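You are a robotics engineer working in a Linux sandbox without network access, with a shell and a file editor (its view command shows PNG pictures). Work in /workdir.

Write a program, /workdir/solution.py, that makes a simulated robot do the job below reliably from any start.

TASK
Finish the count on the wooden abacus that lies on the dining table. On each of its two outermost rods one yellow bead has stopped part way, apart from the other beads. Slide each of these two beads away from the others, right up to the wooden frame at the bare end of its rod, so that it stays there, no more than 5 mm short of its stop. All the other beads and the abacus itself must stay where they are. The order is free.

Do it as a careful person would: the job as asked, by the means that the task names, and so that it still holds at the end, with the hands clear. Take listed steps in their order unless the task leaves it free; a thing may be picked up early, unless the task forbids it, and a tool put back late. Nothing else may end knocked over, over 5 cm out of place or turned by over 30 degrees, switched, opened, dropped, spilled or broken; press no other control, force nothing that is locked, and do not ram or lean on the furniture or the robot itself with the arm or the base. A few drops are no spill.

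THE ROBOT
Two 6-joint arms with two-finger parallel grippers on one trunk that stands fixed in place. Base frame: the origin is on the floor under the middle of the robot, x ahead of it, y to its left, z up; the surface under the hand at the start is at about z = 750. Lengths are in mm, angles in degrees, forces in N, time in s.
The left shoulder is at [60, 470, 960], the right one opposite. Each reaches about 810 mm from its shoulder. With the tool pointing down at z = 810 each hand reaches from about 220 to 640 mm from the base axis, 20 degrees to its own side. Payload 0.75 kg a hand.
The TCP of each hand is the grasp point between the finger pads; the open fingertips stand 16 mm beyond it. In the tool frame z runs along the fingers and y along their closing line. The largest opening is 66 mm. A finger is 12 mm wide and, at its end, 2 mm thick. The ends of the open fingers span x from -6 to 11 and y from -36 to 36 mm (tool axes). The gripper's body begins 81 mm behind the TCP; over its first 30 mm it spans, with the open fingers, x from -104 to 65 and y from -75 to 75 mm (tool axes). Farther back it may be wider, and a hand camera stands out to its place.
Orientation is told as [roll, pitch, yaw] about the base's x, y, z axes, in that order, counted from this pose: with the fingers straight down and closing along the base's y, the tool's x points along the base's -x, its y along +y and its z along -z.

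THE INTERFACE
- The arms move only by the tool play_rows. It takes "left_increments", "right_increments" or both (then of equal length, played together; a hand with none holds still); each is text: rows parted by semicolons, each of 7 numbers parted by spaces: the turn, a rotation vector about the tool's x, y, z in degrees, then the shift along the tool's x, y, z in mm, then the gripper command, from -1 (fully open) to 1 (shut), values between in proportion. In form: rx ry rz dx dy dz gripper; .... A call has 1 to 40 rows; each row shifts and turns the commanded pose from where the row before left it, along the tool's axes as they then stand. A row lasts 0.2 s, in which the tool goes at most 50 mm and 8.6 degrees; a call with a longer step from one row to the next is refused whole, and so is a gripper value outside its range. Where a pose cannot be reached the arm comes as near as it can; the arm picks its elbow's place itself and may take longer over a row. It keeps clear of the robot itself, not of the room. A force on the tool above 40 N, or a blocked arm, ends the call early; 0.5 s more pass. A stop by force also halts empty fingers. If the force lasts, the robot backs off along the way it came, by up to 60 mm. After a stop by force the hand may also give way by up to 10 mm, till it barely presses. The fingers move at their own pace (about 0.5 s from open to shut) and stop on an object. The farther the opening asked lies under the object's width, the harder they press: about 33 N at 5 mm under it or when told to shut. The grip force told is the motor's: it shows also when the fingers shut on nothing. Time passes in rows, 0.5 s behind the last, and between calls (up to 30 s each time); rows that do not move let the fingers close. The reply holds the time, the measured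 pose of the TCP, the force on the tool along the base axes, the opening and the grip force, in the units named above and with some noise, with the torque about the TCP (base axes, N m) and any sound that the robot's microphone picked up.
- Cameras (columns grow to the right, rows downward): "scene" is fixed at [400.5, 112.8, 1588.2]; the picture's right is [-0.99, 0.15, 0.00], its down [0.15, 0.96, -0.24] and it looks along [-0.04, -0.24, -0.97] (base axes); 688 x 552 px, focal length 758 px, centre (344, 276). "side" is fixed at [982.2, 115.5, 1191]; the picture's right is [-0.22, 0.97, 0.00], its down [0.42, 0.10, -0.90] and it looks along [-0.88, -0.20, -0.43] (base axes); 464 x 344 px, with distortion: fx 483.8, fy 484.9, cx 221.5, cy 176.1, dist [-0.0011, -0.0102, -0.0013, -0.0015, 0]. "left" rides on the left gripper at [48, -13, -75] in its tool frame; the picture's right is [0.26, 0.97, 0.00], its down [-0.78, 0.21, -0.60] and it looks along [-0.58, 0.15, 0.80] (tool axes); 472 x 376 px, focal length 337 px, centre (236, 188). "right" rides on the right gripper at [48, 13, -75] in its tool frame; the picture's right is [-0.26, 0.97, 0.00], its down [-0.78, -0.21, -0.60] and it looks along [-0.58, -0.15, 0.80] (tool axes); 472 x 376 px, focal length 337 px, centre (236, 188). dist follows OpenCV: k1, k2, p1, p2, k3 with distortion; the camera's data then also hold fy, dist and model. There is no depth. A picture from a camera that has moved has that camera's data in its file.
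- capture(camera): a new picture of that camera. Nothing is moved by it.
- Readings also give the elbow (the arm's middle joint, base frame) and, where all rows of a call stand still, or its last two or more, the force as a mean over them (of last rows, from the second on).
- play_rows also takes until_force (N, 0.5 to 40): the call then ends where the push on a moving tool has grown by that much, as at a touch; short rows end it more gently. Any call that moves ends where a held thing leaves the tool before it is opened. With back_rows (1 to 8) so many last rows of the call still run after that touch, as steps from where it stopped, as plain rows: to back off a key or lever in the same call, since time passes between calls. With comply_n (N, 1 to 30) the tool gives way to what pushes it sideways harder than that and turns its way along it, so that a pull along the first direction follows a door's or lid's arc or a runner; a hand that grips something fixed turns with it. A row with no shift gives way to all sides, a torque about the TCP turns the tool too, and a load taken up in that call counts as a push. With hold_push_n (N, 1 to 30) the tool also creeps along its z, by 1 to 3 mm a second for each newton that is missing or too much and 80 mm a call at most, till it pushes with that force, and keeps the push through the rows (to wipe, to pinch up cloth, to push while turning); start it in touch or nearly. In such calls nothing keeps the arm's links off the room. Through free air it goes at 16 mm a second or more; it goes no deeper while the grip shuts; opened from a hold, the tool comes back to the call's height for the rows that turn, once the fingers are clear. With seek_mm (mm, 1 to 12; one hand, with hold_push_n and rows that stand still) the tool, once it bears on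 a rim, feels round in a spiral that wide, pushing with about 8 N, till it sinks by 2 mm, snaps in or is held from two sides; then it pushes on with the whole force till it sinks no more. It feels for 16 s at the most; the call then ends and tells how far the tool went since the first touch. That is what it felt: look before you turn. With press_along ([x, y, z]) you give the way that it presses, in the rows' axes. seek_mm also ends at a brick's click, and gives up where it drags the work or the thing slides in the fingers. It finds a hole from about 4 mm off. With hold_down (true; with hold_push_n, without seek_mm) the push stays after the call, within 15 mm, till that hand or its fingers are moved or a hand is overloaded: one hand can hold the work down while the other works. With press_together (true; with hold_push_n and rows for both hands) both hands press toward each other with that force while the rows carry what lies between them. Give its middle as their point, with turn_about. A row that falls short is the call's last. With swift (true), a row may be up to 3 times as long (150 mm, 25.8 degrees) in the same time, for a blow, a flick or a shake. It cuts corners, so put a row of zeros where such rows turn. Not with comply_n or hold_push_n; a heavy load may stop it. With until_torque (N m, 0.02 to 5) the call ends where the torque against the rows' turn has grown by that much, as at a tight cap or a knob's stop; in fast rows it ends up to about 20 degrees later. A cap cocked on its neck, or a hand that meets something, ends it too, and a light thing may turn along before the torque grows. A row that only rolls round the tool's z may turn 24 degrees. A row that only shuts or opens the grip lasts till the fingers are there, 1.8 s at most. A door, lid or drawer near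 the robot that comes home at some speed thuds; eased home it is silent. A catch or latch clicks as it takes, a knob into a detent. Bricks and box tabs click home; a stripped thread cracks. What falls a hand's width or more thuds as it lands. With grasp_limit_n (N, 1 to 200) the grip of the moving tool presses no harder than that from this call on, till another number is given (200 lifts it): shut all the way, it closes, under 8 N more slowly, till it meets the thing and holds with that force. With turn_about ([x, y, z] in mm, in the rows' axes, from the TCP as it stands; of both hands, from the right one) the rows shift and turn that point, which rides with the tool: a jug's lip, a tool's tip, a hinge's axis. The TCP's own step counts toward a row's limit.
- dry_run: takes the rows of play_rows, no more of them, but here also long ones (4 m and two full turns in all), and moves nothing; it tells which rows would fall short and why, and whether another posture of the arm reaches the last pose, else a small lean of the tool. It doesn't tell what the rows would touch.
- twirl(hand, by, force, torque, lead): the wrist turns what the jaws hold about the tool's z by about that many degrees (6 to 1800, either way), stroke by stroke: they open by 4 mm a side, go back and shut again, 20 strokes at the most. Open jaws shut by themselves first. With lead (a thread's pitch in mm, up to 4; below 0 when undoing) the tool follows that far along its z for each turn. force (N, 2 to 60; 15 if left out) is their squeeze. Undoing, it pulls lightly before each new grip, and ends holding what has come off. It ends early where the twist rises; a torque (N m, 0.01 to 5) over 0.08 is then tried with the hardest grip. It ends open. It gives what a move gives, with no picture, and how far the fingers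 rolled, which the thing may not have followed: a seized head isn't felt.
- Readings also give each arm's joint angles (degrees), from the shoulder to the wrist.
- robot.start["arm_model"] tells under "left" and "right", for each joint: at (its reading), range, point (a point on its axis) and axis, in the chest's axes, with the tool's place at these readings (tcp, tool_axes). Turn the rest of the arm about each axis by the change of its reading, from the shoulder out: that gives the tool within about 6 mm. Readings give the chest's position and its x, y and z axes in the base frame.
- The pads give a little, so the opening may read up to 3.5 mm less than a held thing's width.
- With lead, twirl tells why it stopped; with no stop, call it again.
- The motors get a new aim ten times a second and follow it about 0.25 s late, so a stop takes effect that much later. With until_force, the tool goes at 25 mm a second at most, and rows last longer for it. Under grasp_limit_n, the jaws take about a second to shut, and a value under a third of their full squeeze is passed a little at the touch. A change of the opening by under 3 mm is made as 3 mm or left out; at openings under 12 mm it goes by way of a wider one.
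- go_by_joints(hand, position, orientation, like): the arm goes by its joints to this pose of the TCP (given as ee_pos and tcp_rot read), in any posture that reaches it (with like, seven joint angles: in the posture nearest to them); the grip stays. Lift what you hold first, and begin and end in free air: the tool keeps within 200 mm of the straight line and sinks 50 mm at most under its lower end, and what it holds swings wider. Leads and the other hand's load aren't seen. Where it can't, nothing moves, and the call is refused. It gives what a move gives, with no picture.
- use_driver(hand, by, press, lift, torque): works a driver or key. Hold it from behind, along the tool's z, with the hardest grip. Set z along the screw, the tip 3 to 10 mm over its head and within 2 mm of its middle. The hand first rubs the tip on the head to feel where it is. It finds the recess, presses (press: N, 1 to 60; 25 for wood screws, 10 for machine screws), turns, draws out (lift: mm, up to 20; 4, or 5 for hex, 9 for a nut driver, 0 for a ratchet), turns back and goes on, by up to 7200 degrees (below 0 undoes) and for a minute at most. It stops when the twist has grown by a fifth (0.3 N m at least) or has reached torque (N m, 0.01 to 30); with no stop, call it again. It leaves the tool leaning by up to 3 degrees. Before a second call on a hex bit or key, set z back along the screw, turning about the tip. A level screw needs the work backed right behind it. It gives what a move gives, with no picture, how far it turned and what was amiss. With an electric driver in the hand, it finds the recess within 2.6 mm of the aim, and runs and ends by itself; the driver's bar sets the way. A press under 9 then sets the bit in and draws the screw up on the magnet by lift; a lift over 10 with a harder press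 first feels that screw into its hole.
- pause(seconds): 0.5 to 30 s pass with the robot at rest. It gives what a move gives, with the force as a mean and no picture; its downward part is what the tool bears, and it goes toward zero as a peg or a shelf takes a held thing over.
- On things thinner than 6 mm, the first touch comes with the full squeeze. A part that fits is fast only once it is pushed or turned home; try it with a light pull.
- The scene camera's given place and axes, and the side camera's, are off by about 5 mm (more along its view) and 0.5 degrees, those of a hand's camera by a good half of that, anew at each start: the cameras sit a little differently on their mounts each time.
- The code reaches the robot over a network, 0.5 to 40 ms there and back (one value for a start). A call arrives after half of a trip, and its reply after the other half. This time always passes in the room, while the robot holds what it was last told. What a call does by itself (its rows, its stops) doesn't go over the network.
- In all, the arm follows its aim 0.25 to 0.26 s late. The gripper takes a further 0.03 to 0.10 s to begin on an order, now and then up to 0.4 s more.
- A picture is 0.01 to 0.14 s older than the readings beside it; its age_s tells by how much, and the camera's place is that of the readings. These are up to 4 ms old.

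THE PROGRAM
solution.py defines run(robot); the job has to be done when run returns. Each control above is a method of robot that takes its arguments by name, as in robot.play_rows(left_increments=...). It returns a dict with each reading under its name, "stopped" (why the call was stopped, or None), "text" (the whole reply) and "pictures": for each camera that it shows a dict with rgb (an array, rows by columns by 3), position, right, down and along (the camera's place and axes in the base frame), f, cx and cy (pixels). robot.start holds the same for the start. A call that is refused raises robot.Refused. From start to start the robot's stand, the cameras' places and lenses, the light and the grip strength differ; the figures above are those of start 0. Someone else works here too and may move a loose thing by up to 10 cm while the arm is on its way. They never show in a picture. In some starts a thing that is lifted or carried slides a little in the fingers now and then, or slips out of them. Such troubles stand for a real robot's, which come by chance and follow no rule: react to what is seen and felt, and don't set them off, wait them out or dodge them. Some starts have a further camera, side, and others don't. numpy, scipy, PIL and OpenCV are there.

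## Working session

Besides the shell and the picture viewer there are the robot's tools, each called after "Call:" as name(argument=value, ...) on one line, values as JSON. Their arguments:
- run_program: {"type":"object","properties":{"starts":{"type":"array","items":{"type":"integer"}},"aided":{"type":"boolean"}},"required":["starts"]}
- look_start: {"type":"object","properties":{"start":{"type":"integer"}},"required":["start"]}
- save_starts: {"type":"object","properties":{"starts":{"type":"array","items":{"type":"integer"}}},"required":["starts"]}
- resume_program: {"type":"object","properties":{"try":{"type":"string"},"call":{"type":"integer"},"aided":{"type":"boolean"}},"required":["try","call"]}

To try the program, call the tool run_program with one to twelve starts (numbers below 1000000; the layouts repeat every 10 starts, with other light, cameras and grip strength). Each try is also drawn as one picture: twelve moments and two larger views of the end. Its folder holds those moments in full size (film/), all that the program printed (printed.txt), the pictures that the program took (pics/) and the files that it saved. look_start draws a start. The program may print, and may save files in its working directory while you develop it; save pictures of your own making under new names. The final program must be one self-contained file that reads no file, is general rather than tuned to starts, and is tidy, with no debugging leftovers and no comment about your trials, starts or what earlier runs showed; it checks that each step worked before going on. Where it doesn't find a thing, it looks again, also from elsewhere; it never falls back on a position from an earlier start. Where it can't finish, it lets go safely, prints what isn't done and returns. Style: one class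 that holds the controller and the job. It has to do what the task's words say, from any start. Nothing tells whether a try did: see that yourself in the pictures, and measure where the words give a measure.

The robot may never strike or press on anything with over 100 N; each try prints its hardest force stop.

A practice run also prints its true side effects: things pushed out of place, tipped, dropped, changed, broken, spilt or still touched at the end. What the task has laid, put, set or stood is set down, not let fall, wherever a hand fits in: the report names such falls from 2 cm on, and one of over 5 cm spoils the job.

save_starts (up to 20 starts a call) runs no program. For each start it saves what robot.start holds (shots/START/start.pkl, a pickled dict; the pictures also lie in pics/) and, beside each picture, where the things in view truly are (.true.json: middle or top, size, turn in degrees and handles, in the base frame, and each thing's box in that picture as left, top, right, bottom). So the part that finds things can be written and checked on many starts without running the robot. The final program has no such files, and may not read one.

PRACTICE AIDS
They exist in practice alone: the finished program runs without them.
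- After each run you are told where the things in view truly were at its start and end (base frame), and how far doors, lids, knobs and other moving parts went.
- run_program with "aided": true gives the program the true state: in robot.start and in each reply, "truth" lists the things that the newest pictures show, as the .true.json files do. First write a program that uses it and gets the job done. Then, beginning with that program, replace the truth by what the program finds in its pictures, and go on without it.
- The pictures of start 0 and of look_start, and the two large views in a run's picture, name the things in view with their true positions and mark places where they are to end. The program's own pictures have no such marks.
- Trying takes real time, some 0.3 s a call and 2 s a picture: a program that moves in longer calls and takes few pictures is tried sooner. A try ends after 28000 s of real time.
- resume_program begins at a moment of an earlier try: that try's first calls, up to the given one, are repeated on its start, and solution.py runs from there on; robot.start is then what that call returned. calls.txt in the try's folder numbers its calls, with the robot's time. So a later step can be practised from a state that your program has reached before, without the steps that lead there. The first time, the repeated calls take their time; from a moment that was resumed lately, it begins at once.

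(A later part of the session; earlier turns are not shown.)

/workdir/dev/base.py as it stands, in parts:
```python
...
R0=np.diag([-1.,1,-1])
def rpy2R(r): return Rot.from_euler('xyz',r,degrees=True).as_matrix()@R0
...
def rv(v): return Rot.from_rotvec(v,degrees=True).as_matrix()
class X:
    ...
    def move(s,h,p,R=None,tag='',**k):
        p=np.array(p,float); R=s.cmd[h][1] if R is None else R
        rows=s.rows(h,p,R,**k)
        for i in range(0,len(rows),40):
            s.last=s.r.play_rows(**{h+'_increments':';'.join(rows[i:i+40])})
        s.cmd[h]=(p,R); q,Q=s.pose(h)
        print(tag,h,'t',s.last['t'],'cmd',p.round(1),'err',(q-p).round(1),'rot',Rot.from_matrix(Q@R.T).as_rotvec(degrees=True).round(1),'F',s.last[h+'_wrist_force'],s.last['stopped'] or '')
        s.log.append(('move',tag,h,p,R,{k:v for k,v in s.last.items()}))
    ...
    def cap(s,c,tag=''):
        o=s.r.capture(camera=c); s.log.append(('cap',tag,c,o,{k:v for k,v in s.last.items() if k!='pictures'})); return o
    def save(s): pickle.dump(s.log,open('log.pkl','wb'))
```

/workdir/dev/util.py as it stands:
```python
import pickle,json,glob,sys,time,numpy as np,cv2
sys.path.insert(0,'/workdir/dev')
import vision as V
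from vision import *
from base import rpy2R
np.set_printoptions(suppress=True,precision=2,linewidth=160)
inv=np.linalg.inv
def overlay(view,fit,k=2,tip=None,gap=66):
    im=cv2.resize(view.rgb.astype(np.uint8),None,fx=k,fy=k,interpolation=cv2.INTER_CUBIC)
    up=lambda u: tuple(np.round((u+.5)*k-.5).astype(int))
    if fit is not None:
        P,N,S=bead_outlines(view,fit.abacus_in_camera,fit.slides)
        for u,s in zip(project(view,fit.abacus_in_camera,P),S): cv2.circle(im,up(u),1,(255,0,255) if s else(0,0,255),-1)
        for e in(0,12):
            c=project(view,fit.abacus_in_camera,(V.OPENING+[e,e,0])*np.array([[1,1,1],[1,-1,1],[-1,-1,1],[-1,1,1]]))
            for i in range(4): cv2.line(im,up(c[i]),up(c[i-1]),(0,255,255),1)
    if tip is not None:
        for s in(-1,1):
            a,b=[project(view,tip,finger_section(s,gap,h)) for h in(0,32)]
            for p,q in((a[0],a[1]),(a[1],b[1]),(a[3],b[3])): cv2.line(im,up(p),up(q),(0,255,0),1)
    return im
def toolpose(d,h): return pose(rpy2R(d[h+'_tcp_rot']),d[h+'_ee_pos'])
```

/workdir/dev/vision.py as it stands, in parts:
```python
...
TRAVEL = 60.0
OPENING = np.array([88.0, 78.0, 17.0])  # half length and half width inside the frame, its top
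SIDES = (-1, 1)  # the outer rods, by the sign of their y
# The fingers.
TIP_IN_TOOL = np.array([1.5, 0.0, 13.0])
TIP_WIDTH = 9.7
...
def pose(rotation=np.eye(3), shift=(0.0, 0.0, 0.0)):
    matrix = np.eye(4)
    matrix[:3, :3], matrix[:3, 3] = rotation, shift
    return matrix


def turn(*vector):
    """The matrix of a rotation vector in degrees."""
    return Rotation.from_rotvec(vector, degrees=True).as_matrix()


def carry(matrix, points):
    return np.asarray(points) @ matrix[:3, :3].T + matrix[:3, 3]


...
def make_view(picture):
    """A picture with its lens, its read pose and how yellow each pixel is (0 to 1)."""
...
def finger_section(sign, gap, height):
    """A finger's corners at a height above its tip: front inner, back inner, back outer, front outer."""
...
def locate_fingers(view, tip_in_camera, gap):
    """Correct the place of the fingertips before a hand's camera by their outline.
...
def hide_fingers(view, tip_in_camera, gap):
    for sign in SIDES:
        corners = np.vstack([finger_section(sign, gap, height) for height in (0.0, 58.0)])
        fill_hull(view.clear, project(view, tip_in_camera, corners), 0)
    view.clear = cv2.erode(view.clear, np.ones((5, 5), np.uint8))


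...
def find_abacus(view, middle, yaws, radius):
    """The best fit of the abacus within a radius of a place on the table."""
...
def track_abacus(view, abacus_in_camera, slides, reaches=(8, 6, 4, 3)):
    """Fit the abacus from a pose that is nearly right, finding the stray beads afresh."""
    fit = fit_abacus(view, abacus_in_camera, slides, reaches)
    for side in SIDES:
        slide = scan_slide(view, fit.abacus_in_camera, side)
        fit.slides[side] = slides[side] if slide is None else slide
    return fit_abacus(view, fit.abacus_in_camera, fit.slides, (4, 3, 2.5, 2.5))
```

View /workdir/dev/h.png

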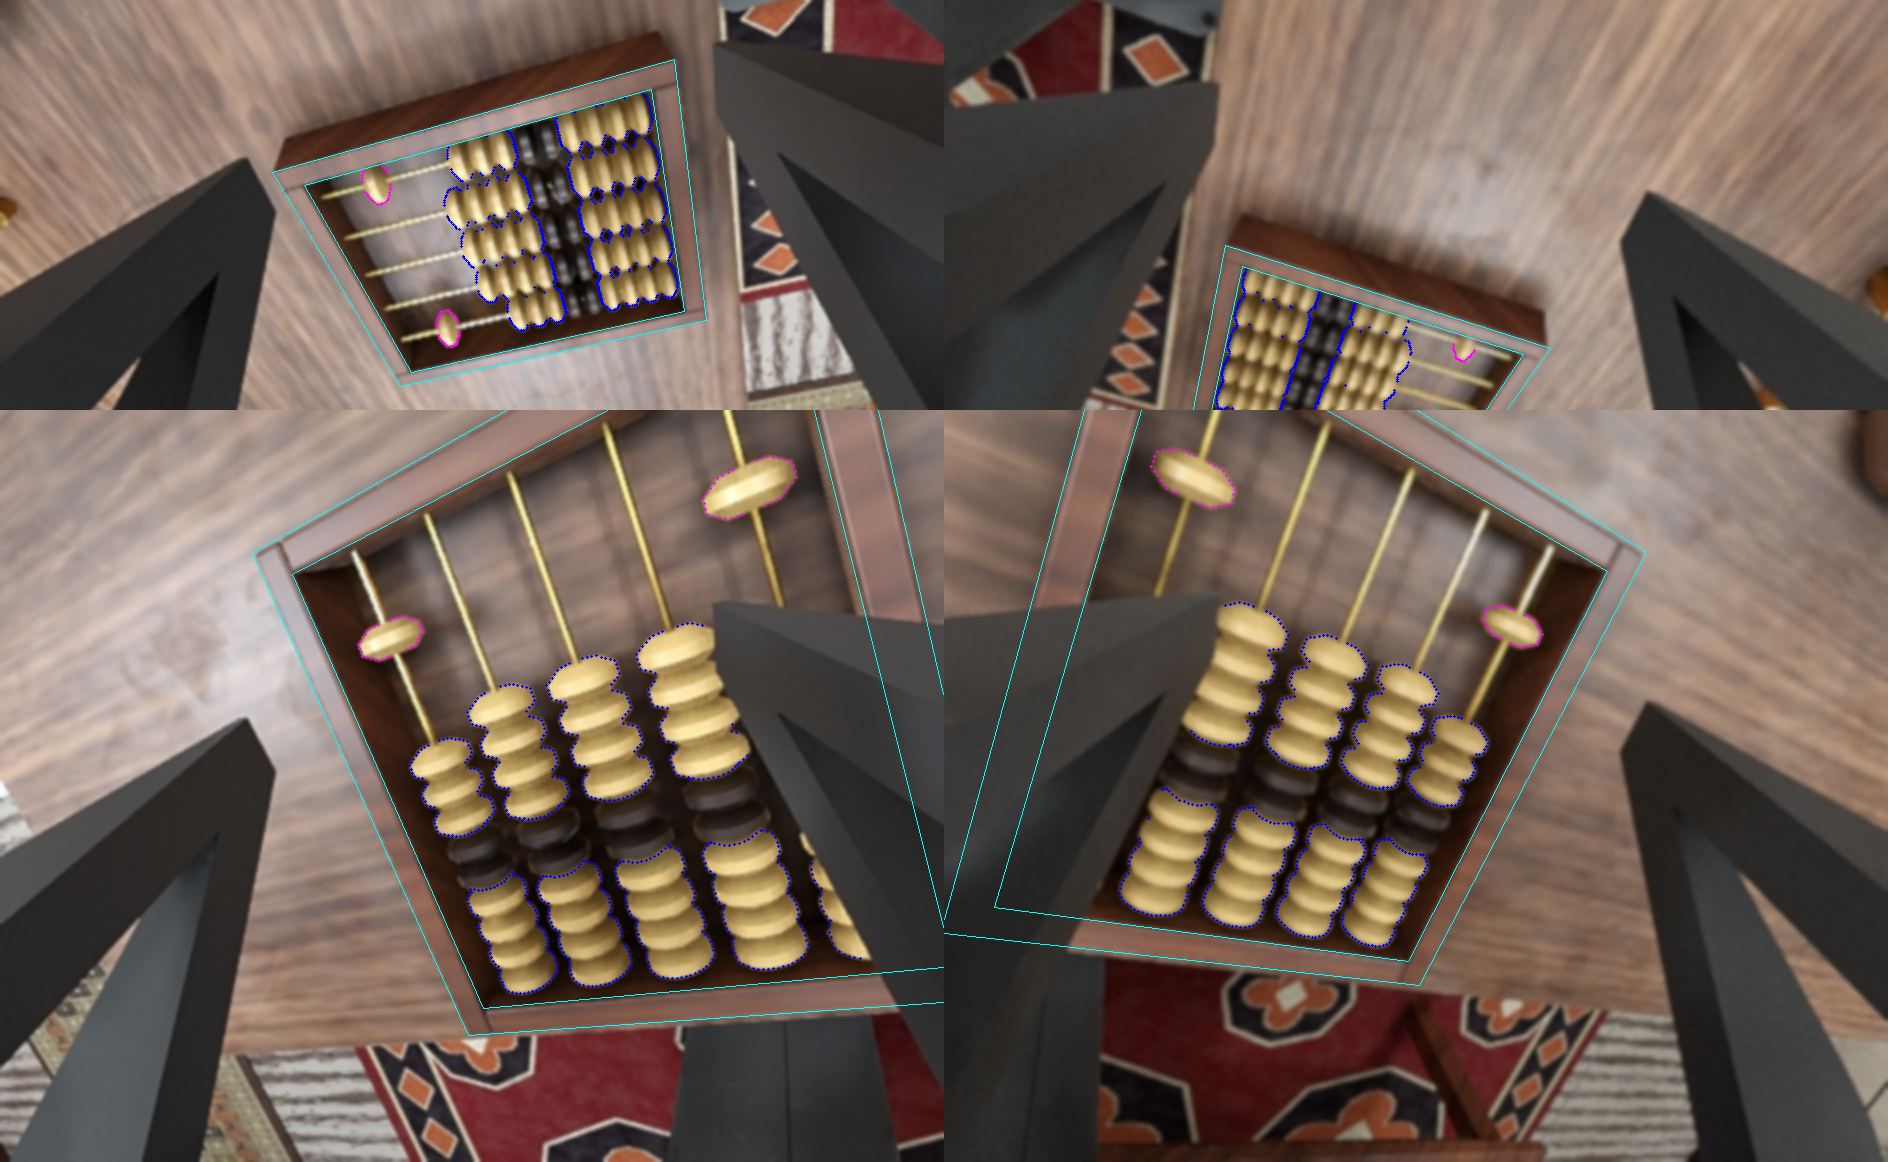

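```bash
cd /workdir/dev; sed -i 's/^BEAD_PROFILE = .*/BEAD_PROFILE = ((-5.6, 6.2), (-2.2, 11.4), (2.2, 11.4), (5.6, 6.2))  # place along the rod, radius/; s/OPENING = np.array(\[88.0, 78.0, 17.0\])/OPENING = np.array([88.0, 78.0, 13.0])/' vision.py
cat > t3.py <<'E'
from util import *
for s in range(20):
    d=pickle.load(open(f'/workdir/shots/{s}/start.pkl','rb'))
    T={t['name']:t for t in json.load(open(f'/workdir/shots/{s}/pics/000_scene.true.json'))['things']}
    b=T.get('bead 1 of the ones');c=np.array(b['centre'])-[56.75,60,0]
    v=make_view(d['pictures']['scene']);t=time.time()
    f=find_abacus(v,np.array([430,0.]),np.arange(0,360,6),300);A=v.camera_in_base@f.abacus_in_camera
    o='%2d q %.2f %s %s err %s rot %s %.1fs'%(s,f.quality,np.array(list(f.slides.values())).round(1),[int(b) for b in f.bead_seen.values()],(A[:3,3]-c).round(0),Rotation.from_matrix(A[:3,:3]).as_rotvec(degrees=True).round(1),time.time()-t)
    for h in('left','right'):
        v=make_view(d['pictures'][h]);tool=toolpose(d,h)
        t0=inv(v.camera_in_base)@tool@pose(shift=TIP_IN_TOOL)
        tip,q=locate_fingers(v,t0,d[h+'_finger_gap'])
        o+=' | %s %.2f cam %s'%((inv(t0)@tip)[:3,3].round(0),q,inv(tip)[:3,3].round(1))
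    print(o)
E
python3 t3.py
cat > e3.py <<'E'
def run(robot):
    x=X(robot)
    b={t['name']:np.array(t['centre']) for t in robot.start['truth']}
    for h,sg,name in(('right',-1,'bead 1 of the ten thousands'),('left',1,'bead 1 of the ones')):
        x.move(h,[400,sg*250,1000],rpy2R([0,0,-sg*90]),'turn')
    for h,sg,name in(('right',-1,'bead 1 of the ten thousands'),('left',1,'bead 1 of the ones')):
        bead=b[name]
        R=rv([-sg*13,0,0])@rv([0,-24,0])@rpy2R([0,0,-sg*175])
        side=np.sign(R[1,1]*sg)
        for hgt in(120,55):
            p=bead+[-10,-sg*6,hgt]-R@[0,34*side,16]
            x.move(h,p,R,'h%d'%hgt,hold=1)
        x.cap(h,'s')
        for i,d in enumerate(([3,0,0],)*7+([-3,0,0],)*7+([0,3,0],)*5+([0,-3,0],)*5+([0,0,4],)*10+([0,0,-4],)*10):
            p=p+d; x.move(h,p,R,'s'); x.cap(h,'s')
            if i in(6,33):
                x.move(h,p,R,'s',hold=10); x.cap(h,'s')
        x.move(h,p+[0,0,90],R)
        x.move(h,[400,sg*300,1000],R)
    pickle.dump(robot.start['arm_model'],open('arm.pkl','wb'))
    x.save()
E
cat base.py e3.py | sed "s/^        print(tag/        0 and print(tag/" > ../solution.py
```

```text
 0 q 0.98 [35.3 35.6] [1, 1] err [  4.  -1. -12.] rot [-1.6 -0.1  0.2] 0.4s | [1. 2. 4.] 0.92 cam [ 46.2 -15.3 -91.9] | [ 1.  2. -3.] 0.97 cam [ 45.4  11.2 -84.1]
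 1 q 1.00 [34.9 35.1] [1, 1] err [-2. -5.  3.] rot [-0.3  0.7 -0.5] 0.3s | [3. 0. 1.] 0.99 cam [ 44.8 -13.2 -88.1] | [ 4. -1.  1.] 0.96 cam [ 41.9  12.9 -88.6]
 2 q 0.99 [34.7 35.1] [1, 1] err [-1. -4. -4.] rot [-0.6 -0.8 -0.3] 0.3s | [3. 1. 3.] 1.00 cam [ 45.2 -14.6 -90.4] | [2. 0. 3.] 1.00 cam [ 43.8  12.  -90.6]
 3 q 0.98 [34.7 34.6] [1, 1] err [-1.  0.  6.] rot [-0.  -1.   0.3] 0.4s | [-1.  2.  5.] 0.99 cam [ 48.2 -14.  -92. ] | [-2. -3.  5.] 1.00 cam [ 48.4  15.1 -92.6]
 4 q 1.00 [34.9 34.8] [1, 1] err [ 6.  8. -3.] rot [ 0.4  0.1 -0.1] 0.3s | [2. 4. 1.] 0.96 cam [ 45.3 -16.8 -88.5] | [1. 3. 3.] 0.80 cam [ 45.    9.2 -90.7]
 5 q 0.97 [34.8 34.8] [1, 1] err [-4.  3.  1.] rot [ 0.6 -2.2  0.2] 0.3s | [ 6. -0.  2.] 0.97 cam [ 40.8 -13.3 -89.3] | [ 3. -1.  3.] 0.97 cam [ 43.2  14.4 -90. ]
 6 q 0.97 [34.  34.2] [1, 1] err [-2. -2. -1.] rot [-0.2 -2.3  0.3] 0.3s | [ 5. -4.  1.] 0.99 cam [ 42.4  -9.9 -87.9] | [-2. -1.  7.] 0.97 cam [ 48.2  14.1 -95. ]
 7 q 0.98 [34.7 34.6] [1, 1] err [-3. -1.  3.] rot [-0.2 -0.9 -0.3] 0.3s | [5. 2. 0.] 0.98 cam [ 41.7 -13.2 -87.2] | [ 1. -2.  4.] 0.97 cam [ 46.   14.1 -91. ]
 8 q 0.98 [35.2 35.3] [1, 1] err [ 3.  6. -6.] rot [0.2 0.1 0. ] 0.3s | [1. 2. 1.] 0.99 cam [ 45.5 -13.7 -88.6] | [ 8. -2.  0.] 0.94 cam [ 39.7  14.6 -87.7]
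 9 q 0.94 [34.9 34.6] [1, 1] err [ 3.  2. -9.] rot [ 0.9 -2.5  0.2] 0.4s | [1. 0. 7.] 0.96 cam [ 45.8 -14.2 -94.2] | [0. 3. 2.] 1.00 cam [ 46.4  10.1 -89.3]
10 q 0.77 [34.6 34.8] [1, 1] err [-5. -5. -8.] rot [-1.3  0.1  0.1] 0.3s | [3. 1. 2.] 0.99 cam [ 44.6 -14.3 -89.5] | [4. 2. 0.] 0.99 cam [ 42.1  10.7 -87.4]
11 q 1.00 [34.8 34.8] [1, 1] err [-5. -7. -3.] rot [-0.1  0.4  0.1] 0.4s | [-0. -1.  6.] 0.99 cam [ 45.9 -11.3 -93. ] | [-0. -1. -0.] 0.99 cam [ 47.2  14.4 -87.3]
12 q 0.99 [34.9 34.9] [1, 1] err [-3. -9.  6.] rot [-0.6  0.3 -0.3] 0.4s | [1. 1. 4.] 1.00 cam [ 45.  -13.  -91.6] | [ 4. -2.  1.] 0.96 cam [ 42.8  14.3 -88.3]
13 q 1.00 [34.8 34.8] [1, 1] err [ 7. -7.  8.] rot [-0.4 -0.2  0.9] 0.4s | [ 6. -2. -3.] 0.96 cam [ 41.6 -11.8 -84. ] | [ 3. -1.  2.] 0.95 cam [ 43.4  14.1 -89.6]
14 q 0.99 [34.6 34.7] [1, 1] err [3. 1. 3.] rot [ 1.1 -0.7 -0.4] 0.4s | [ 3.  1. -2.] 0.95 cam [ 42.4 -13.7 -85.4] | [2. 3. 7.] 0.97 cam [ 45.2  10.8 -94.4]
15 q 1.00 [34.8 34.9] [1, 1] err [ 3. -4. -2.] rot [-0.4 -0.   0.2] 0.3s | [ 5. -3.  1.] 0.99 cam [ 42.7 -10.  -88.8] | [ 5. -1.  7.] 1.00 cam [ 42.6  13.7 -93.8]
16 q 0.80 [35.3 35. ] [1, 1] err [-2.  3. -8.] rot [ 1.2 -0.6 -0.1] 0.4s | [ 1. -0.  2.] 0.98 cam [ 46.9 -12.6 -89.7] | [ 4.  1. -1.] 0.99 cam [ 42.   11.  -86.2]
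17 q 0.99 [34.9 34.9] [1, 1] err [-1. -2.  1.] rot [ 0.1 -0.2 -0.2] 0.4s | [-1.  3.  2.] 0.97 cam [ 46.2 -15.4 -88.9] | [ 3. -4.  0.] 0.95 cam [ 43.7  16.4 -87.8]
18 q 0.98 [35.2 34.9] [1, 1] err [ 5.  8. -1.] rot [ 1.5 -0.7 -0.1] 0.4s | [ 2. -0.  3.] 0.97 cam [ 46.2 -13.2 -90.4] | [ 3. -2.  2.] 0.99 cam [ 42.9  14.5 -89.6]
19 q 0.92 [34.6 34.9] [1, 1] err [-2.  5.  0.] rot [ 0.4 -0.5 -0.2] 0.4s | [-2.  1.  7.] 0.97 cam [ 47.5 -12.4 -93.7] | [ 1. -1.  1.] 0.88 cam [ 46.8  14.1 -88.4]
```

Call:
run_program(starts=[3], aided=true)

```text
start 3: the program ran to its end; ended at 104 s after 196 calls; force stops 0; side effects: none; picture: runs/004_start3/film.png
truly, at the start (base frame, mm): bead 1 of the ones middle [487.0, 10.0, 769.0], slid to 35.0 (shut 0.0, open 60.0); bead 1 of the ten thousands middle [487.0, -110.0, 769.0], slid to 35.0 (shut 0.0, open 60.0); bead 10 of the ones middle [348.0, 10.0, 769.0], slid to 0.0 (shut 0.0, open 60.0); bead 9 of the ones middle [360.0, 10.0, 769.0], slid to 0.0 (shut 0.0, open 60.0); bead 8 of the ones middle [371.0, 10.0, 769.0], slid to 0.0 (shut 0.0, open 60.0); bead 7 of the ones middle [383.0, 10.0, 769.0], slid to 0.0 (shut 0.0, open 60.0); bead 6 of the ones middle [394.0, 10.0, 769.0], slid to 0.0 (shut 0.0, open 60.0); bead 6 of the ten thousands middle [394.0, -110.0, 769.0], slid to 0.0 (shut 0.0, open 60.0); bead 5 of the ten thousands middle [406.0, -110.0, 769.0], slid to 0.0 (shut 0.0, open 60.0); bead 7 of the ten thousands middle [383.0, -110.0, 769.0], slid to 0.0 (shut 0.0, open 60.0); bead 4 of the ten thousands middle [417.0, -110.0, 769.0], slid to 0.0 (shut 0.0, open 60.0); bead 5 of the ones middle [406.0, 10.0, 769.0], slid to 0.0 (shut 0.0, open 60.0); bead 8 of the ten thousands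 middle [371.0, -110.0, 769.0], slid to 0.0 (shut 0.0, open 60.0); bead 3 of the ten thousands middle [429.0, -110.0, 769.0], slid to 0.0 (shut 0.0, open 60.0); bead 9 of the ten thousands middle [360.0, -110.0, 769.0], slid to 0.0 (shut 0.0, open 60.0); bead 2 of the ten thousands middle [440.0, -110.0, 769.0], slid to 0.0 (shut 0.0, open 60.0)
truly, at the end (base frame, mm): bead 1 of the ones middle [487.0, 10.0, 769.0], slid to 35.0 (shut 0.0, open 60.0); bead 1 of the ten thousands middle [487.0, -110.0, 769.0], slid to 35.0 (shut 0.0, open 60.0); bead 5 of the ten thousands middle [406.0, -110.0, 769.0], slid to 0.0 (shut 0.0, open 60.0); bead 6 of the ten thousands middle [394.0, -110.0, 769.0], slid to 0.0 (shut 0.0, open 60.0); bead 4 of the ten thousands middle [417.0, -110.0, 769.0], slid to 0.0 (shut 0.0, open 60.0); bead 7 of the ten thousands middle [383.0, -110.0, 769.0], slid to 0.0 (shut 0.0, open 60.0); bead 3 of the ten thousands middle [429.0, -110.0, 769.0], slid to 0.0 (shut 0.0, open 60.0); bead 8 of the ten thousands middle [371.0, -110.0, 769.0], slid to 0.0 (shut 0.0, open 60.0); bead 2 of the ten thousands middle [440.0, -110.0, 769.0], slid to 0.0 (shut 0.0, open 60.0); bead 9 of the ten thousands middle [360.0, -110.0, 769.0], slid to 0.0 (shut 0.0, open 60.0); bead 10 of the ten thousands middle [348.0, -110.0, 769.0], slid to 0.0 (shut 0.0, open 60.0); bead 5 of the thousands middle [406.0, -80.0, 769.0], slid to 0.0 (shut 0.0, open 60.0); bead 6 of the thousands middle [394.0, -80.0, 769.0], slid to 0.0 (shut 0.0, open 60.0); bead 4 of the thousands middle [417.0, -80.0, 769.0], slid to 0.0 (shut 0.0, open 60.0); bead 7 of the thousands middle [383.0, -80.0, 769.0], slid to 0.0 (shut 0.0, open 60.0); bead 3 of the thousands middle [429.0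, -80.0, 769.0], slid to 0.0 (shut 0.0, open 60.0)
truly, parts that move: bead 1 of the ones slides from 0 (shut) to 60 (open) mm: 35 at the start, 35 to 35 on the way, 35 at the end; bead 1 of the ten thousands slides from 0 (shut) to 60 (open) mm: 35 at the start, 35 to 35 on the way, 35 at the end; bead 10 of the ones slides from 0 (shut) to 60 (open) mm: 0 at the start, 0 to 0 on the way, 0 at the end; bead 9 of the ones slides from 0 (shut) to 60 (open) mm: 0 at the start, 0 to 0 on the way, 0 at the end; bead 8 of the ones slides from 0 (shut) to 60 (open) mm: 0 at the start, 0 to 0 on the way, 0 at the end; bead 7 of the ones slides from 0 (shut) to 60 (open) mm: 0 at the start, 0 to 0 on the way, 0 at the end; bead 6 of the ones slides from 0 (shut) to 60 (open) mm: 0 at the start, 0 to 0 on the way, 0 at the end; bead 6 of the ten thousands slides from 0 (shut) to 60 (open) mm: 0 at the start, 0 to 0 on the way, 0 at the end
```

```bash
cd /workdir/dev; sed -i 's/TIP_IN_TOOL = np.array(\[1.5, 0.0, 13.0\])/TIP_IN_TOOL = np.array([3.0, 0.0, 15.5])/' vision.py
cat > t4.py <<'E'
from util import *
L=pickle.load(open('/workdir/runs/004_start3/log.pkl','rb'));AM=pickle.load(open('/workdir/runs/004_start3/arm.pkl','rb'))
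def jac(m,q,tcp):
    T=np.eye(4);J=[]
    for i in(0,1,3,4,5,6):
        a=np.array(m['axis'][i]);p=np.array(m['point'][i])+[0,0,960]
        A=T[:3,:3]@a;P=carry(T,p);J.append(np.r_[np.cross(A,tcp-P)*np.pi/180,A])
        R=turn(*(a*(q[i]-m['at'][i])));T=T@pose(R,p-R@p)
    return np.array(J).T
for h,side in(('right',-1),('left',1)):
    tip=None;f=None
    for i,c in enumerate(L):
        if c[0]=='cap' and c[2]==h:
            mv=L[i-1];d=c[4];tool=toolpose(d,h);v=make_view(c[3]['pictures'][h]);gap=d[h+'_finger_gap']
            if tip is None: tip,_=locate_fingers(v,inv(v.camera_in_base)@tool@pose(shift=TIP_IN_TOOL),gap)
            hide_fingers(v,tip,gap)
            f=find_abacus(v,np.array([430,-50.]),np.arange(-12,13,3),60) if f is None else track_abacus(v,f.abacus_in_camera,f.slides,(12,8,6,4,3))
            corner=finger_section(-side,gap,0)[0]
            T=inv(f.abacus_in_camera)@tip;seen=carry(T,corner)+[430,-50,769];read=carry(tool,corner+TIP_IN_TOOL)
            J=jac(AM[h],d[h+'_joint angles'],tool[:3,3])
            e=np.r_[mv[3]-tool[:3,3],Rotation.from_matrix(mv[4]@tool[:3,:3].T).as_rotvec(degrees=True)]
            if h=='left' or i%4==0: print(h[0],mv[3].round(0),'read',read.round(1),'seen-read',(seen-read).round(1),'lag',np.linalg.solve(J,e).round(2),'%.2f %.1f'%(f.quality,f.slides[side]))
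    print(J.round(1),Rotation.from_matrix(T[:3,:3]@tool[:3,:3].T).as_rotvec(degrees=True))
E
python3 t4.py
```

```text
r [473. -75. 847.] read [ 487.  -103.8  834.4] seen-read [5.8 4.3 2.2] lag [ 0.09  0.35  0.64  0.16 -0.57  0.19] 0.97 30.0
r [479. -75. 847.] read [ 488.4 -104.2  829.4] seen-read [5.4 4.  1.5] lag [-0.24  0.37 -0.38  0.45  0.03 -0.27] 0.98 30.0
r [485. -75. 847.] read [ 494.5 -104.   830.3] seen-read [5.2 3.9 1.3] lag [-0.24  0.42 -0.28  0.39 -0.11 -0.21] 0.96 31.7
r [491. -75. 847.] read [ 500.1 -104.5  830.4] seen-read [5.2 4.1 1.8] lag [-0.23  0.55 -0.5   0.41 -0.02 -0.23] 0.95 35.0
r [494. -75. 847.] read [ 503.2 -104.6  830.5] seen-read [5.6 4.2 1.5] lag [-0.2   0.59 -0.57  0.39  0.09 -0.28] 0.96 34.8
r [488. -75. 847.] read [ 501.3 -104.9  828.5] seen-read [5.7 4.2 2.3] lag [ 0.11 -0.24  0.61  0.17 -0.49  0.2 ] 0.95 34.9
r [482. -75. 847.] read [ 494.9 -105.7  822.2] seen-read [5.5 3.8 1.8] lag [ 0.12 -1.01  0.83  0.23 -0.59  0.18] 0.95 34.8
r [476. -75. 847.] read [ 487.8 -106.3  815.9] seen-read [5.6 3.9 1.7] lag [ 0.1  -1.73  0.99  0.09 -0.69  0.35] 0.93 34.9
r [473. -72. 847.] read [ 482.2 -105.8  811.8] seen-read [5.9 3.6 2.1] lag [ 0.07 -1.72  0.13  0.3  -0.24 -0.04] 0.92 34.9
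r [473. -66. 847.] read [483.  -99.7 818.2] seen-read [5.7 3.8 2. ] lag [ 0.17 -0.82 -0.27  0.13 -0.05  0.25] 0.94 35.0
r [473. -60. 847.] read [483.9 -93.1 825.1] seen-read [5.6 4.2 2.1] lag [ 0.19 -0.01 -0.48  0.18  0.03  0.25] 0.97 34.9
r [473. -66. 847.] read [483.2 -93.9 823.5] seen-read [5.5 4.1 2. ] lag [-0.28 -0.84  0.8   0.24 -0.71 -0.08] 0.97 34.9
r [473. -72. 847.] read [ 482.1 -101.7  815.9] seen-read [5.6 4.3 2.3] lag [-0.24 -1.59  0.7   0.3  -0.56 -0.25] 0.94 35.0
r [473. -75. 851.] read [ 481.7 -105.9  814. ] seen-read [5.6 4.  1.9] lag [-0.17 -2.13  0.49  0.34 -0.13 -0.21] 0.94 34.9
r [473. -75. 859.] read [ 480.6 -107.4  820.2] seen-read [5.7 3.7 1.9] lag [-0.17 -2.11  0.11  0.46 -0.06 -0.3 ] 0.95 34.9
r [473. -75. 867.] read [ 479.7 -108.6  827. ] seen-read [5.7 3.6 2.1] lag [-0.15 -2.03 -0.28  0.48  0.04 -0.28] 0.96 34.9
r [473. -75. 875.] read [ 479.9 -108.4  834.1] seen-read [5.8 3.5 1.8] lag [-0.14 -2.18 -0.15  0.4  -0.07 -0.22] 0.96 34.9
r [473. -75. 883.] read [ 479.9 -108.8  842.3] seen-read [5.8 3.4 1.9] lag [-0.09 -2.01 -0.41  0.38  0.1  -0.27] 0.98 34.8
r [473. -75. 887.] read [ 480.7 -107.8  848.6] seen-read [5.8 3.1 2. ] lag [-0.1  -1.9  -0.17  0.33 -0.04 -0.25] 0.98 34.8
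r [473. -75. 879.] read [ 482.2 -105.9  849.8] seen-read [5.8 3.3 2. ] lag [-0.12 -1.16  0.29  0.19 -0.52  0.05] 0.97 34.9
r [473. -75. 871.] read [ 484.2 -104.3  849.5] seen-read [5.7 3.4 2.2] lag [-0.08 -0.47  0.45  0.15 -0.45  0.21] 0.96 34.9
r [473. -75. 863.] read [ 485.4 -103.3  848.5] seen-read [5.6 3.9 2.3] lag [-0.08  0.2   0.56  0.21 -0.56  0.12] 0.97 34.9
r [473. -75. 855.] read [ 485.9 -102.7  842.9] seen-read [5.3 3.7 1.8] lag [-0.09  0.42  0.57  0.28 -0.54  0.15] 0.98 34.8
r [473. -75. 847.] read [ 486.1 -102.7  835.2] seen-read [5.4 4.1 1.6] lag [-0.04  0.47  0.59  0.08 -0.56  0.25] 0.98 34.9
[[ -6.9  -1.3  -3.8  -1.7  -1.6  -0. ]
 [  7.2  -1.3  -4.    1.2  -2.8  -0. ]
 [  0.  -10.   -6.2  -0.5  -1.4  -0. ]
 [  0.   -0.7  -0.7   0.6  -0.8   0.4]
 [  0.    0.7   0.7   0.6   0.6   0.2]
 [  1.    0.   -0.   -0.5  -0.2  -0.9]] [-5.33 -2.48  6.81]
l [473. -25. 847.] read [485.1   2.1 835.1] seen-read [-1.2 -2.8  0.8] lag [-0.05  0.12  1.17 -0.21 -0.9   0.44] 0.97 35.1
l [476. -25. 847.] read [486.1   3.2 830.7] seen-read [-1.5 -3.   0.9] lag [-0.15  0.14  0.32 -0.02 -0.42  0.12] 0.96 35.0
l [479. -25. 847.] read [488.7   3.6 830.5] seen-read [-1.  -3.   0.7] lag [-0.21  0.28 -0.05  0.21 -0.21 -0.17] 0.96 35.0
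l [482. -25. 847.] read [491.6   4.1 831.1] seen-read [-1.  -3.   0.8] lag [-0.18  0.46 -0.27  0.21 -0.16 -0.16] 0.96 35.1
l [485. -25. 847.] read [495.    3.9 831. ] seen-read [-1.2 -2.9  0.9] lag [-0.14  0.42 -0.23  0.14 -0.06 -0.08] 0.98 35.0
l [488. -25. 847.] read [498.4   4.3 830.7] seen-read [-1.6 -2.9  1. ] lag [-0.1   0.39 -0.21  0.12 -0.09  0.06] 0.97 35.0
l [491. -25. 847.] read [500.9   4.1 830.9] seen-read [-1.6 -2.8  1.5] lag [-0.15  0.45 -0.3   0.15 -0.08 -0.01] 0.97 35.4
l [494. -25. 847.] read [504.1   3.1 831.4] seen-read [-1.4 -2.6  0.8] lag [-0.17  0.11  0.5   0.03 -0.6   0.02] 0.98 35.4
l [494. -25. 847.] read [504.4   3.  831.4] seen-read [-1.4 -2.5  0.6] lag [-0.14  0.11  0.48 -0.04 -0.48  0.08] 0.97 35.4
l [491. -25. 847.] read [503.    4.2 828.8] seen-read [-1.1 -2.9  0.8] lag [ 0.05 -0.38  0.99 -0.13 -0.74  0.37] 0.97 35.4
l [488. -25. 847.] read [499.5   6.4 821.3] seen-read [-0.9 -3.1  0.7] lag [ 0.13 -0.95  0.8  -0.11 -0.69  0.36] 0.98 35.3
l [485. -25. 847.] read [495.5   7.  815.4] seen-read [-1.  -2.8  0.8] lag [ 0.1  -1.63  1.1  -0.2  -0.93  0.52] 0.96 35.1
l [482. -25. 847.] read [492.6   7.1 811.6] seen-read [-1.1 -2.8  1. ] lag [ 0.11 -2.17  1.43 -0.19 -0.95  0.45] 0.95 35.1
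l [479. -25. 847.] read [488.1   8.8 807. ] seen-read [-0.9 -2.9  0.8] lag [ 0.09 -2.35  0.94 -0.14 -0.79  0.4 ] 0.96 35.1
l [476. -25. 847.] read [485.8   9.  807.2] seen-read [-1.  -2.9  1. ] lag [ 0.16 -2.39  1.06 -0.2  -0.84  0.51] 0.93 35.1
l [473. -25. 847.] read [481.6   8.5 807.2] seen-read [-0.6 -3.   0.8] lag [ 0.03 -2.3   0.87 -0.14 -0.77  0.34] 0.95 35.1
l [473. -22. 847.] read [480.4   9.6 807.7] seen-read [-1.  -3.   0.6] lag [-0.18 -2.29  0.92 -0.08 -0.71  0.33] 0.96 35.1
l [473. -19. 847.] read [480.2  12.7 807.4] seen-read [-1.1 -3.1  0.7] lag [-0.15 -2.28  0.84 -0.2  -0.67  0.39] 0.95 35.2
l [473. -16. 847.] read [480.7  15.4 806.8] seen-read [-1.2 -3.   0.9] lag [-0.15 -2.51  1.15 -0.17 -0.78  0.3 ] 0.93 35.2
l [473. -13. 847.] read [480.7  18.4 808.4] seen-read [-0.8 -3.1  0.7] lag [-0.14 -2.28  1.   -0.19 -0.78  0.26] 0.93 35.2
l [473. -10. 847.] read [479.8  21.5 807.6] seen-read [-0.6 -3.1  1.1] lag [-0.22 -2.27  0.8  -0.1  -0.69  0.18] 0.90 35.3
l [473. -13. 847.] read [480.1  21.1 808.4] seen-read [-0.7 -2.9  1. ] lag [-0.01 -1.65 -0.25 -0.15 -0.12  0.31] 0.91 35.3
l [473. -16. 847.] read [482.8  17.7 815.6] seen-read [-0.8 -2.7  0.5] lag [ 0.15 -0.95 -0.31 -0.05 -0.01  0.26] 0.89 35.3
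l [473. -19. 847.] read [483.6  12.5 823.8] seen-read [-0.7 -2.8  0.4] lag [ 0.06 -0.29 -0.11  0.02 -0.19  0.32] 0.96 35.2
l [473. -22. 847.] read [485.1   8.9 829.8] seen-read [-1.1 -2.7  0.6] lag [ 0.13  0.3  -0.19  0.08 -0.07  0.27] 0.96 35.0
l [473. -25. 847.] read [485.5   5.8 831.5] seen-read [-1.2 -2.7  0.4] lag [ 0.13  0.45 -0.19  0.11 -0.09  0.31] 0.95 35.1
l [473. -25. 851.] read [484.4   6.5 831.8] seen-read [-1.2 -3.3  0.6] lag [ 0.09  0.15 -0.25  0.12 -0.17  0.23] 0.96 35.1
l [473. -25. 855.] read [483.9   6.4 833.8] seen-read [-0.9 -3.   0.5] lag [ 0.03 -0.12 -0.08  0.19 -0.27 -0.09] 0.97 35.0
l [473. -25. 859.] read [483.7   6.6 834.6] seen-read [-1.  -2.9  0.5] lag [ 0.04 -0.42 -0.09  0.19 -0.16 -0.09] 0.97 35.1
l [473. -25. 863.] read [483.    7.5 834.7] seen-read [-1.  -2.8  0.8] lag [ 0.03 -0.76 -0.1   0.17 -0.24 -0.12] 0.97 35.1
l [473. -25. 867.] read [482.8   7.8 836.8] seen-read [-1.1 -2.9  0.3] lag [ 0.04 -0.96 -0.05  0.13 -0.29 -0.05] 0.98 35.0
l [473. -25. 871.] read [482.5   7.9 837.8] seen-read [-1.  -2.7  0.7] lag [ 0.05 -1.16 -0.22  0.09 -0.04 -0.03] 0.97 35.0
l [473. -25. 875.] read [482.3   8.3 839.6] seen-read [-1.  -2.8  0.6] lag [ 0.06 -1.35 -0.24  0.06 -0.02  0.01] 0.97 35.0
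l [473. -25. 879.] read [482.3   8.5 841.7] seen-read [-1.1 -2.8  1. ] lag [ 0.04 -1.57 -0.18  0.19 -0.06 -0.12] 0.97 35.0
l [473. -25. 883.] read [482.1   8.5 844.8] seen-read [-0.9 -2.8  0.5] lag [ 0.03 -1.77  0.09  0.13 -0.32 -0.01] 0.97 35.0
l [473. -25. 887.] read [482.    8.7 846.5] seen-read [-1.2 -2.6  0.1] lag [ 0.04 -2.    0.12  0.1  -0.33  0.04] 0.97 35.0
l [473. -25. 887.] read [482.3   8.1 848.2] seen-read [-1.1 -2.6  0.8] lag [ 0.02 -1.91  0.23  0.13 -0.34 -0.01] 0.98 35.1
l [473. -25. 883.] read [482.7   7.2 848.5] seen-read [-1.  -2.7  0.7] lag [ 0.02 -1.62  0.48  0.01 -0.53  0.19] 0.98 35.0
l [473. -25. 879.] read [482.6   6.7 847.3] seen-read [-0.9 -2.6  0.6] lag [-0.01 -1.33  0.42  0.   -0.55  0.24] 0.97 35.0
l [473. -25. 875.] read [482.9   6.1 846.5] seen-read [-1.  -2.6  0.7] lag [-0.03 -1.17  0.69 -0.01 -0.77  0.25] 0.98 35.1
l [473. -25. 871.] read [483.7   5.5 846. ] seen-read [-1.3 -2.9  0.8] lag [ 0.03 -0.86  0.73 -0.13 -0.71  0.38] 0.97 35.0
l [473. -25. 867.] read [483.9   4.9 844.5] seen-read [-0.9 -2.9  1.2] lag [-0.   -0.68  0.81 -0.11 -0.78  0.34] 0.96 35.1
l [473. -25. 863.] read [483.6   5.2 841.5] seen-read [-1.  -2.9  0.8] lag [-0.02 -0.39  0.4  -0.02 -0.54  0.27] 0.97 35.1
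l [473. -25. 859.] read [484.6   4.1 841.5] seen-read [-1.3 -3.   0.7] lag [ 0.03 -0.17  0.71 -0.18 -0.66  0.46] 0.97 35.0
l [473. -25. 855.] read [484.6   3.7 840.3] seen-read [-0.9 -2.9  1. ] lag [-0.02  0.07  0.77 -0.1  -0.78  0.28] 0.95 35.1
l [473. -25. 851.] read [485.2   3.3 838.7] seen-read [-1.4 -3.1  0.8] lag [ 0.03  0.27  0.78 -0.2  -0.73  0.54] 0.94 35.1
l [473. -25. 847.] read [484.8   2.9 835.6] seen-read [-0.9 -2.9  0.7] lag [-0.02  0.38  0.75 -0.19 -0.75  0.42] 0.97 35.1
[[ -8.7  -1.1  -2.5  -2.3  -1.4  -0. ]
 [ -7.2   1.5   3.5  -1.4   2.9   0. ]
 [ -0.  -11.3  -6.5  -0.7  -1.3  -0. ]
 [  0.    0.8   0.8  -0.6   0.8  -0.4]
 [  0.    0.6   0.6   0.8   0.5   0.2]
 [ -1.    0.   -0.    0.2   0.3   0.9]] [ 0.28 -1.05  0.6 ]
```

```bash
cd /workdir/dev; cat > t5.py <<'E'
from util import *
from base import R0
def cloud(sign):
    P=[]
    for h in np.arange(0,45,.5):
        c=finger_section(sign,66,h)
        for i in range(4): P.append(np.linspace(c[i],c[i-1],30))
    return np.vstack(P)
def bead_d(P,c):
    x=abs(P[:,0]-c[0]);r=np.hypot(P[:,1]-c[1],P[:,2]-c[2])
    n=np.array([5.2,3.4])/np.hypot(5.2,3.4)
    return np.maximum(np.maximum(x-5.6,r-11.4),(x-5.6)*n[0]+(r-6.2)*n[1]).min()
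s=1
for al,be,yaw in((24,13,175),(24,13,180),(20,10,175),(30,16,175),(35,18,175),(35,18,160)):
    R=turn(-s*be,0,0)@turn(0,-al,0)@turn(0,0,-s*yaw)@R0
    F=cloud(-s);G=cloud(s);c=finger_section(-s,66,0)[3]
    print('tilt',al,be,yaw)
    for u,z in((-6,1),(-5,2.5),(-4,4),(-2,5.5)):
        at=np.array([56.75-5.6-7,60+u,z]);P=(F-c)@R.T+at;Q=(G-c)@R.T+at
        rod=np.hypot(P[:,1]-60,P[:,2]).min()-1.5
        wall=np.hypot(np.maximum(78-P[:,1],0),np.maximum(P[:,2]-13,0)).min()
        row=bead_d(P,[10.25,60,0]);row2=bead_d(P,[21.75,30,0])
        other=min(bead_d(Q,[x,y,0]) for x in(10.25,21.75) for y in(0,-30))
        dx=next(d for d in np.arange(0,30,.25) if bead_d(P+[d,0,0],[56.75,60,0])<0)
        far=np.hypot(np.maximum(88-P[:,0]-dx-25,0),np.maximum(P[:,2]-13,0)).min()
        print('  u,z',u,z,'rod %.1f wall %.1f row %.1f next row %.1f other finger %.1f (z %.0f) contact after %.1f far wall %.1f lowest %.1f'%(rod,wall,row,row2,other,Q[:,2].min(),dx,far,P[:,2].min()))
for y in(10,60,-40):
  for al,be in((20,10),(24,13),(30,16),(35,18)):
    R=turn(-be,0,0)@turn(0,-al,0)@turn(0,0,-175)@R0;c=finger_section(-1,66,0)[3]+TIP_IN_TOOL
    print(y,al,be,[round(np.linalg.norm(np.array([x,y-5,771])-R@c-R[:,2]*199.7-[60,470,960])) for x in(456,506,556,606)])
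E
python3 t5.py; python3 - <<'E'
import pickle
L=pickle.load(open('/workdir/runs/002_start0/log.pkl','rb'))
d=[l for l in L if l[0]=='move'][2][5]; print(list(d)); print([l for l in d['text'].split('\n') if not l.startswith('left')])
E
```

```text
tilt 24 13 175
  u,z -6 1 rod 2.5 wall 8.6 row 4.4 next row 10.9 other finger 15.7 (z 15) contact after 7.0 far wall 11.7 lowest -2.6
  u,z -5 2.5 rod 2.7 wall 8.9 row 5.5 next row 12.0 other finger 16.3 (z 16) contact after 7.0 far wall 11.7 lowest -1.1
  u,z -4 4 rod 3.0 wall 9.1 row 6.6 next row 12.9 other finger 16.9 (z 18) contact after 7.0 far wall 11.7 lowest 0.4
  u,z -2 5.5 rod 2.5 wall 8.6 row 8.0 next row 14.8 other finger 17.3 (z 19) contact after 7.0 far wall 11.7 lowest 1.9
tilt 24 13 180
  u,z -6 1 rod 1.5 wall 7.1 row 5.0 next row 11.7 other finger 10.8 (z 12) contact after 7.2 far wall 11.6 lowest -2.8
  u,z -5 2.5 rod 1.8 wall 7.4 row 6.1 next row 12.6 other finger 11.3 (z 14) contact after 7.2 far wall 11.6 lowest -1.3
  u,z -4 4 rod 2.2 wall 7.7 row 7.1 next row 13.6 other finger 11.8 (z 15) contact after 7.2 far wall 11.6 lowest 0.2
  u,z -2 5.5 rod 1.7 wall 7.3 row 8.4 next row 15.3 other finger 12.2 (z 17) contact after 7.2 far wall 11.6 lowest 1.7
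tilt 20 10 175
  u,z -6 1 rod 3.1 wall 11.0 row 6.6 next row 11.2 other finger 14.8 (z 12) contact after 7.0 far wall 11.7 lowest -2.1
  u,z -5 2.5 rod 3.2 wall 11.1 row 7.7 next row 12.2 other finger 15.3 (z 13) contact after 7.0 far wall 11.7 lowest -0.6
  u,z -4 4 rod 3.3 wall 11.2 row 8.7 next row 13.1 other finger 15.8 (z 15) contact after 7.0 far wall 11.7 lowest 0.9
  u,z -2 5.5 rod 2.7 wall 10.5 row 10.0 next row 15.0 other finger 16.2 (z 16) contact after 7.0 far wall 11.7 lowest 2.4
tilt 30 16 175
  u,z -6 1 rod 1.4 wall 5.2 row 1.1 next row 10.6 other finger 16.4 (z 18) contact after 7.0 far wall 11.7 lowest -3.4
  u,z -5 2.5 rod 1.8 wall 5.7 row 2.4 next row 11.5 other finger 17.1 (z 20) contact after 7.0 far wall 11.7 lowest -1.9
  u,z -4 4 rod 2.3 wall 6.1 row 3.6 next row 12.5 other finger 17.8 (z 21) contact after 7.0 far wall 11.7 lowest -0.4
  u,z -2 5.5 rod 2.1 wall 5.9 row 5.0 next row 14.3 other finger 18.4 (z 23) contact after 7.0 far wall 11.7 lowest 1.1
tilt 35 18 175
  u,z -6 1 rod 0.4 wall 2.2 row -1.5 next row 10.2 other finger 17.0 (z 20) contact after 7.0 far wall 11.7 lowest -4.0
  u,z -5 2.5 rod 1.0 wall 2.8 row -0.2 next row 11.1 other finger 17.8 (z 22) contact after 7.0 far wall 11.7 lowest -2.5
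  u,z -4 4 rod 1.6 wall 3.4 row 1.1 next row 12.2 other finger 18.6 (z 23) contact after 7.0 far wall 11.7 lowest -1.0
  u,z -2 5.5 rod 1.6 wall 3.4 row 2.6 next row 13.9 other finger 19.2 (z 25) contact after 7.0 far wall 11.7 lowest 0.5
tilt 35 18 160
  u,z -6 1 rod 3.2 wall 7.0 row -3.3 next row 8.1 other finger 31.1 (z 30) contact after 7.0 far wall 11.3 lowest -2.9
  u,z -5 2.5 rod 3.7 wall 7.4 row -1.9 next row 9.2 other finger 32.0 (z 31) contact after 7.0 far wall 11.3 lowest -1.4
  u,z -4 4 rod 4.1 wall 7.9 row -0.7 next row 10.4 other finger 33.0 (z 33) contact after 7.0 far wall 11.3 lowest 0.1
  u,z -2 5.5 rod 4.0 wall 7.7 row 0.9 next row 12.3 other finger 33.9 (z 34) contact after 7.0 far wall 11.3 lowest 1.6
10 20 10 [564, 593, 626, 660]
10 24 13 [548, 577, 609, 644]
10 30 16 [531, 559, 591, 624]
10 35 18 [520, 548, 578, 611]
60 20 10 [523, 555, 589, 626]
60 24 13 [507, 539, 573, 609]
60 30 16 [490, 520, 554, 589]
60 35 18 [478, 508, 541, 576]
-40 20 10 [606, 633, 664, 696]
-40 24 13 [590, 618, 648, 680]
-40 30 16 [574, 600, 629, 661]
-40 35 18 [564, 589, 618, 649]
['stopped', 'text', 't', 'left_ee_pos', 'left_tcp_rot', 'left_wrist_force', 'left_moment', 'left_finger_gap', 'left_grasp_force', 'left_joint angles', 'left_elbow', 'right_ee_pos', 'right_tcp_rot', 'right_wrist_force', 'right_moment', 'right_finger_gap', 'right_grasp_force', 'right_joint angles', 'right_elbow', 'right hand out of reach, approached as far as the arm can', "right joints allow a turn about the tool's z of", 'chest position', 'chest axes', 'truth', 'pictures']
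['t: 6.9', 'right_ee_pos: [401.8, -250.4, 993.0]', 'right_tcp_rot: [-0.5, -0.8, -142.8]', 'right_wrist_force: [13.9, 10.9, 2.7]', 'right_moment: [-0.27, 0.19, 0.08]', 'right_finger_gap: 0.0', 'right_grasp_force: 25.9', 'right_joint angles: [32.5, 10.6, 0.0, 89.2, 0.5, 81.0, 175.1]', 'right_elbow: [156.1, -409.1, 1244.0]', 'right hand out of reach, approached as far as the arm can: row 9 (row 9: joint 6 at its end (1 is at the shoulder); short by 1.0 mm and 7.0 degrees)', "right joints allow a turn about the tool's z of: [0.0, -350.0]", 'chest position: [-0.0, -0.1, 960.1]', 'chest axes: [[1.0, 0.0, 0.0], [0.0, 1.0, 0.0], [0.0, 0.0, 1.0]]']
```

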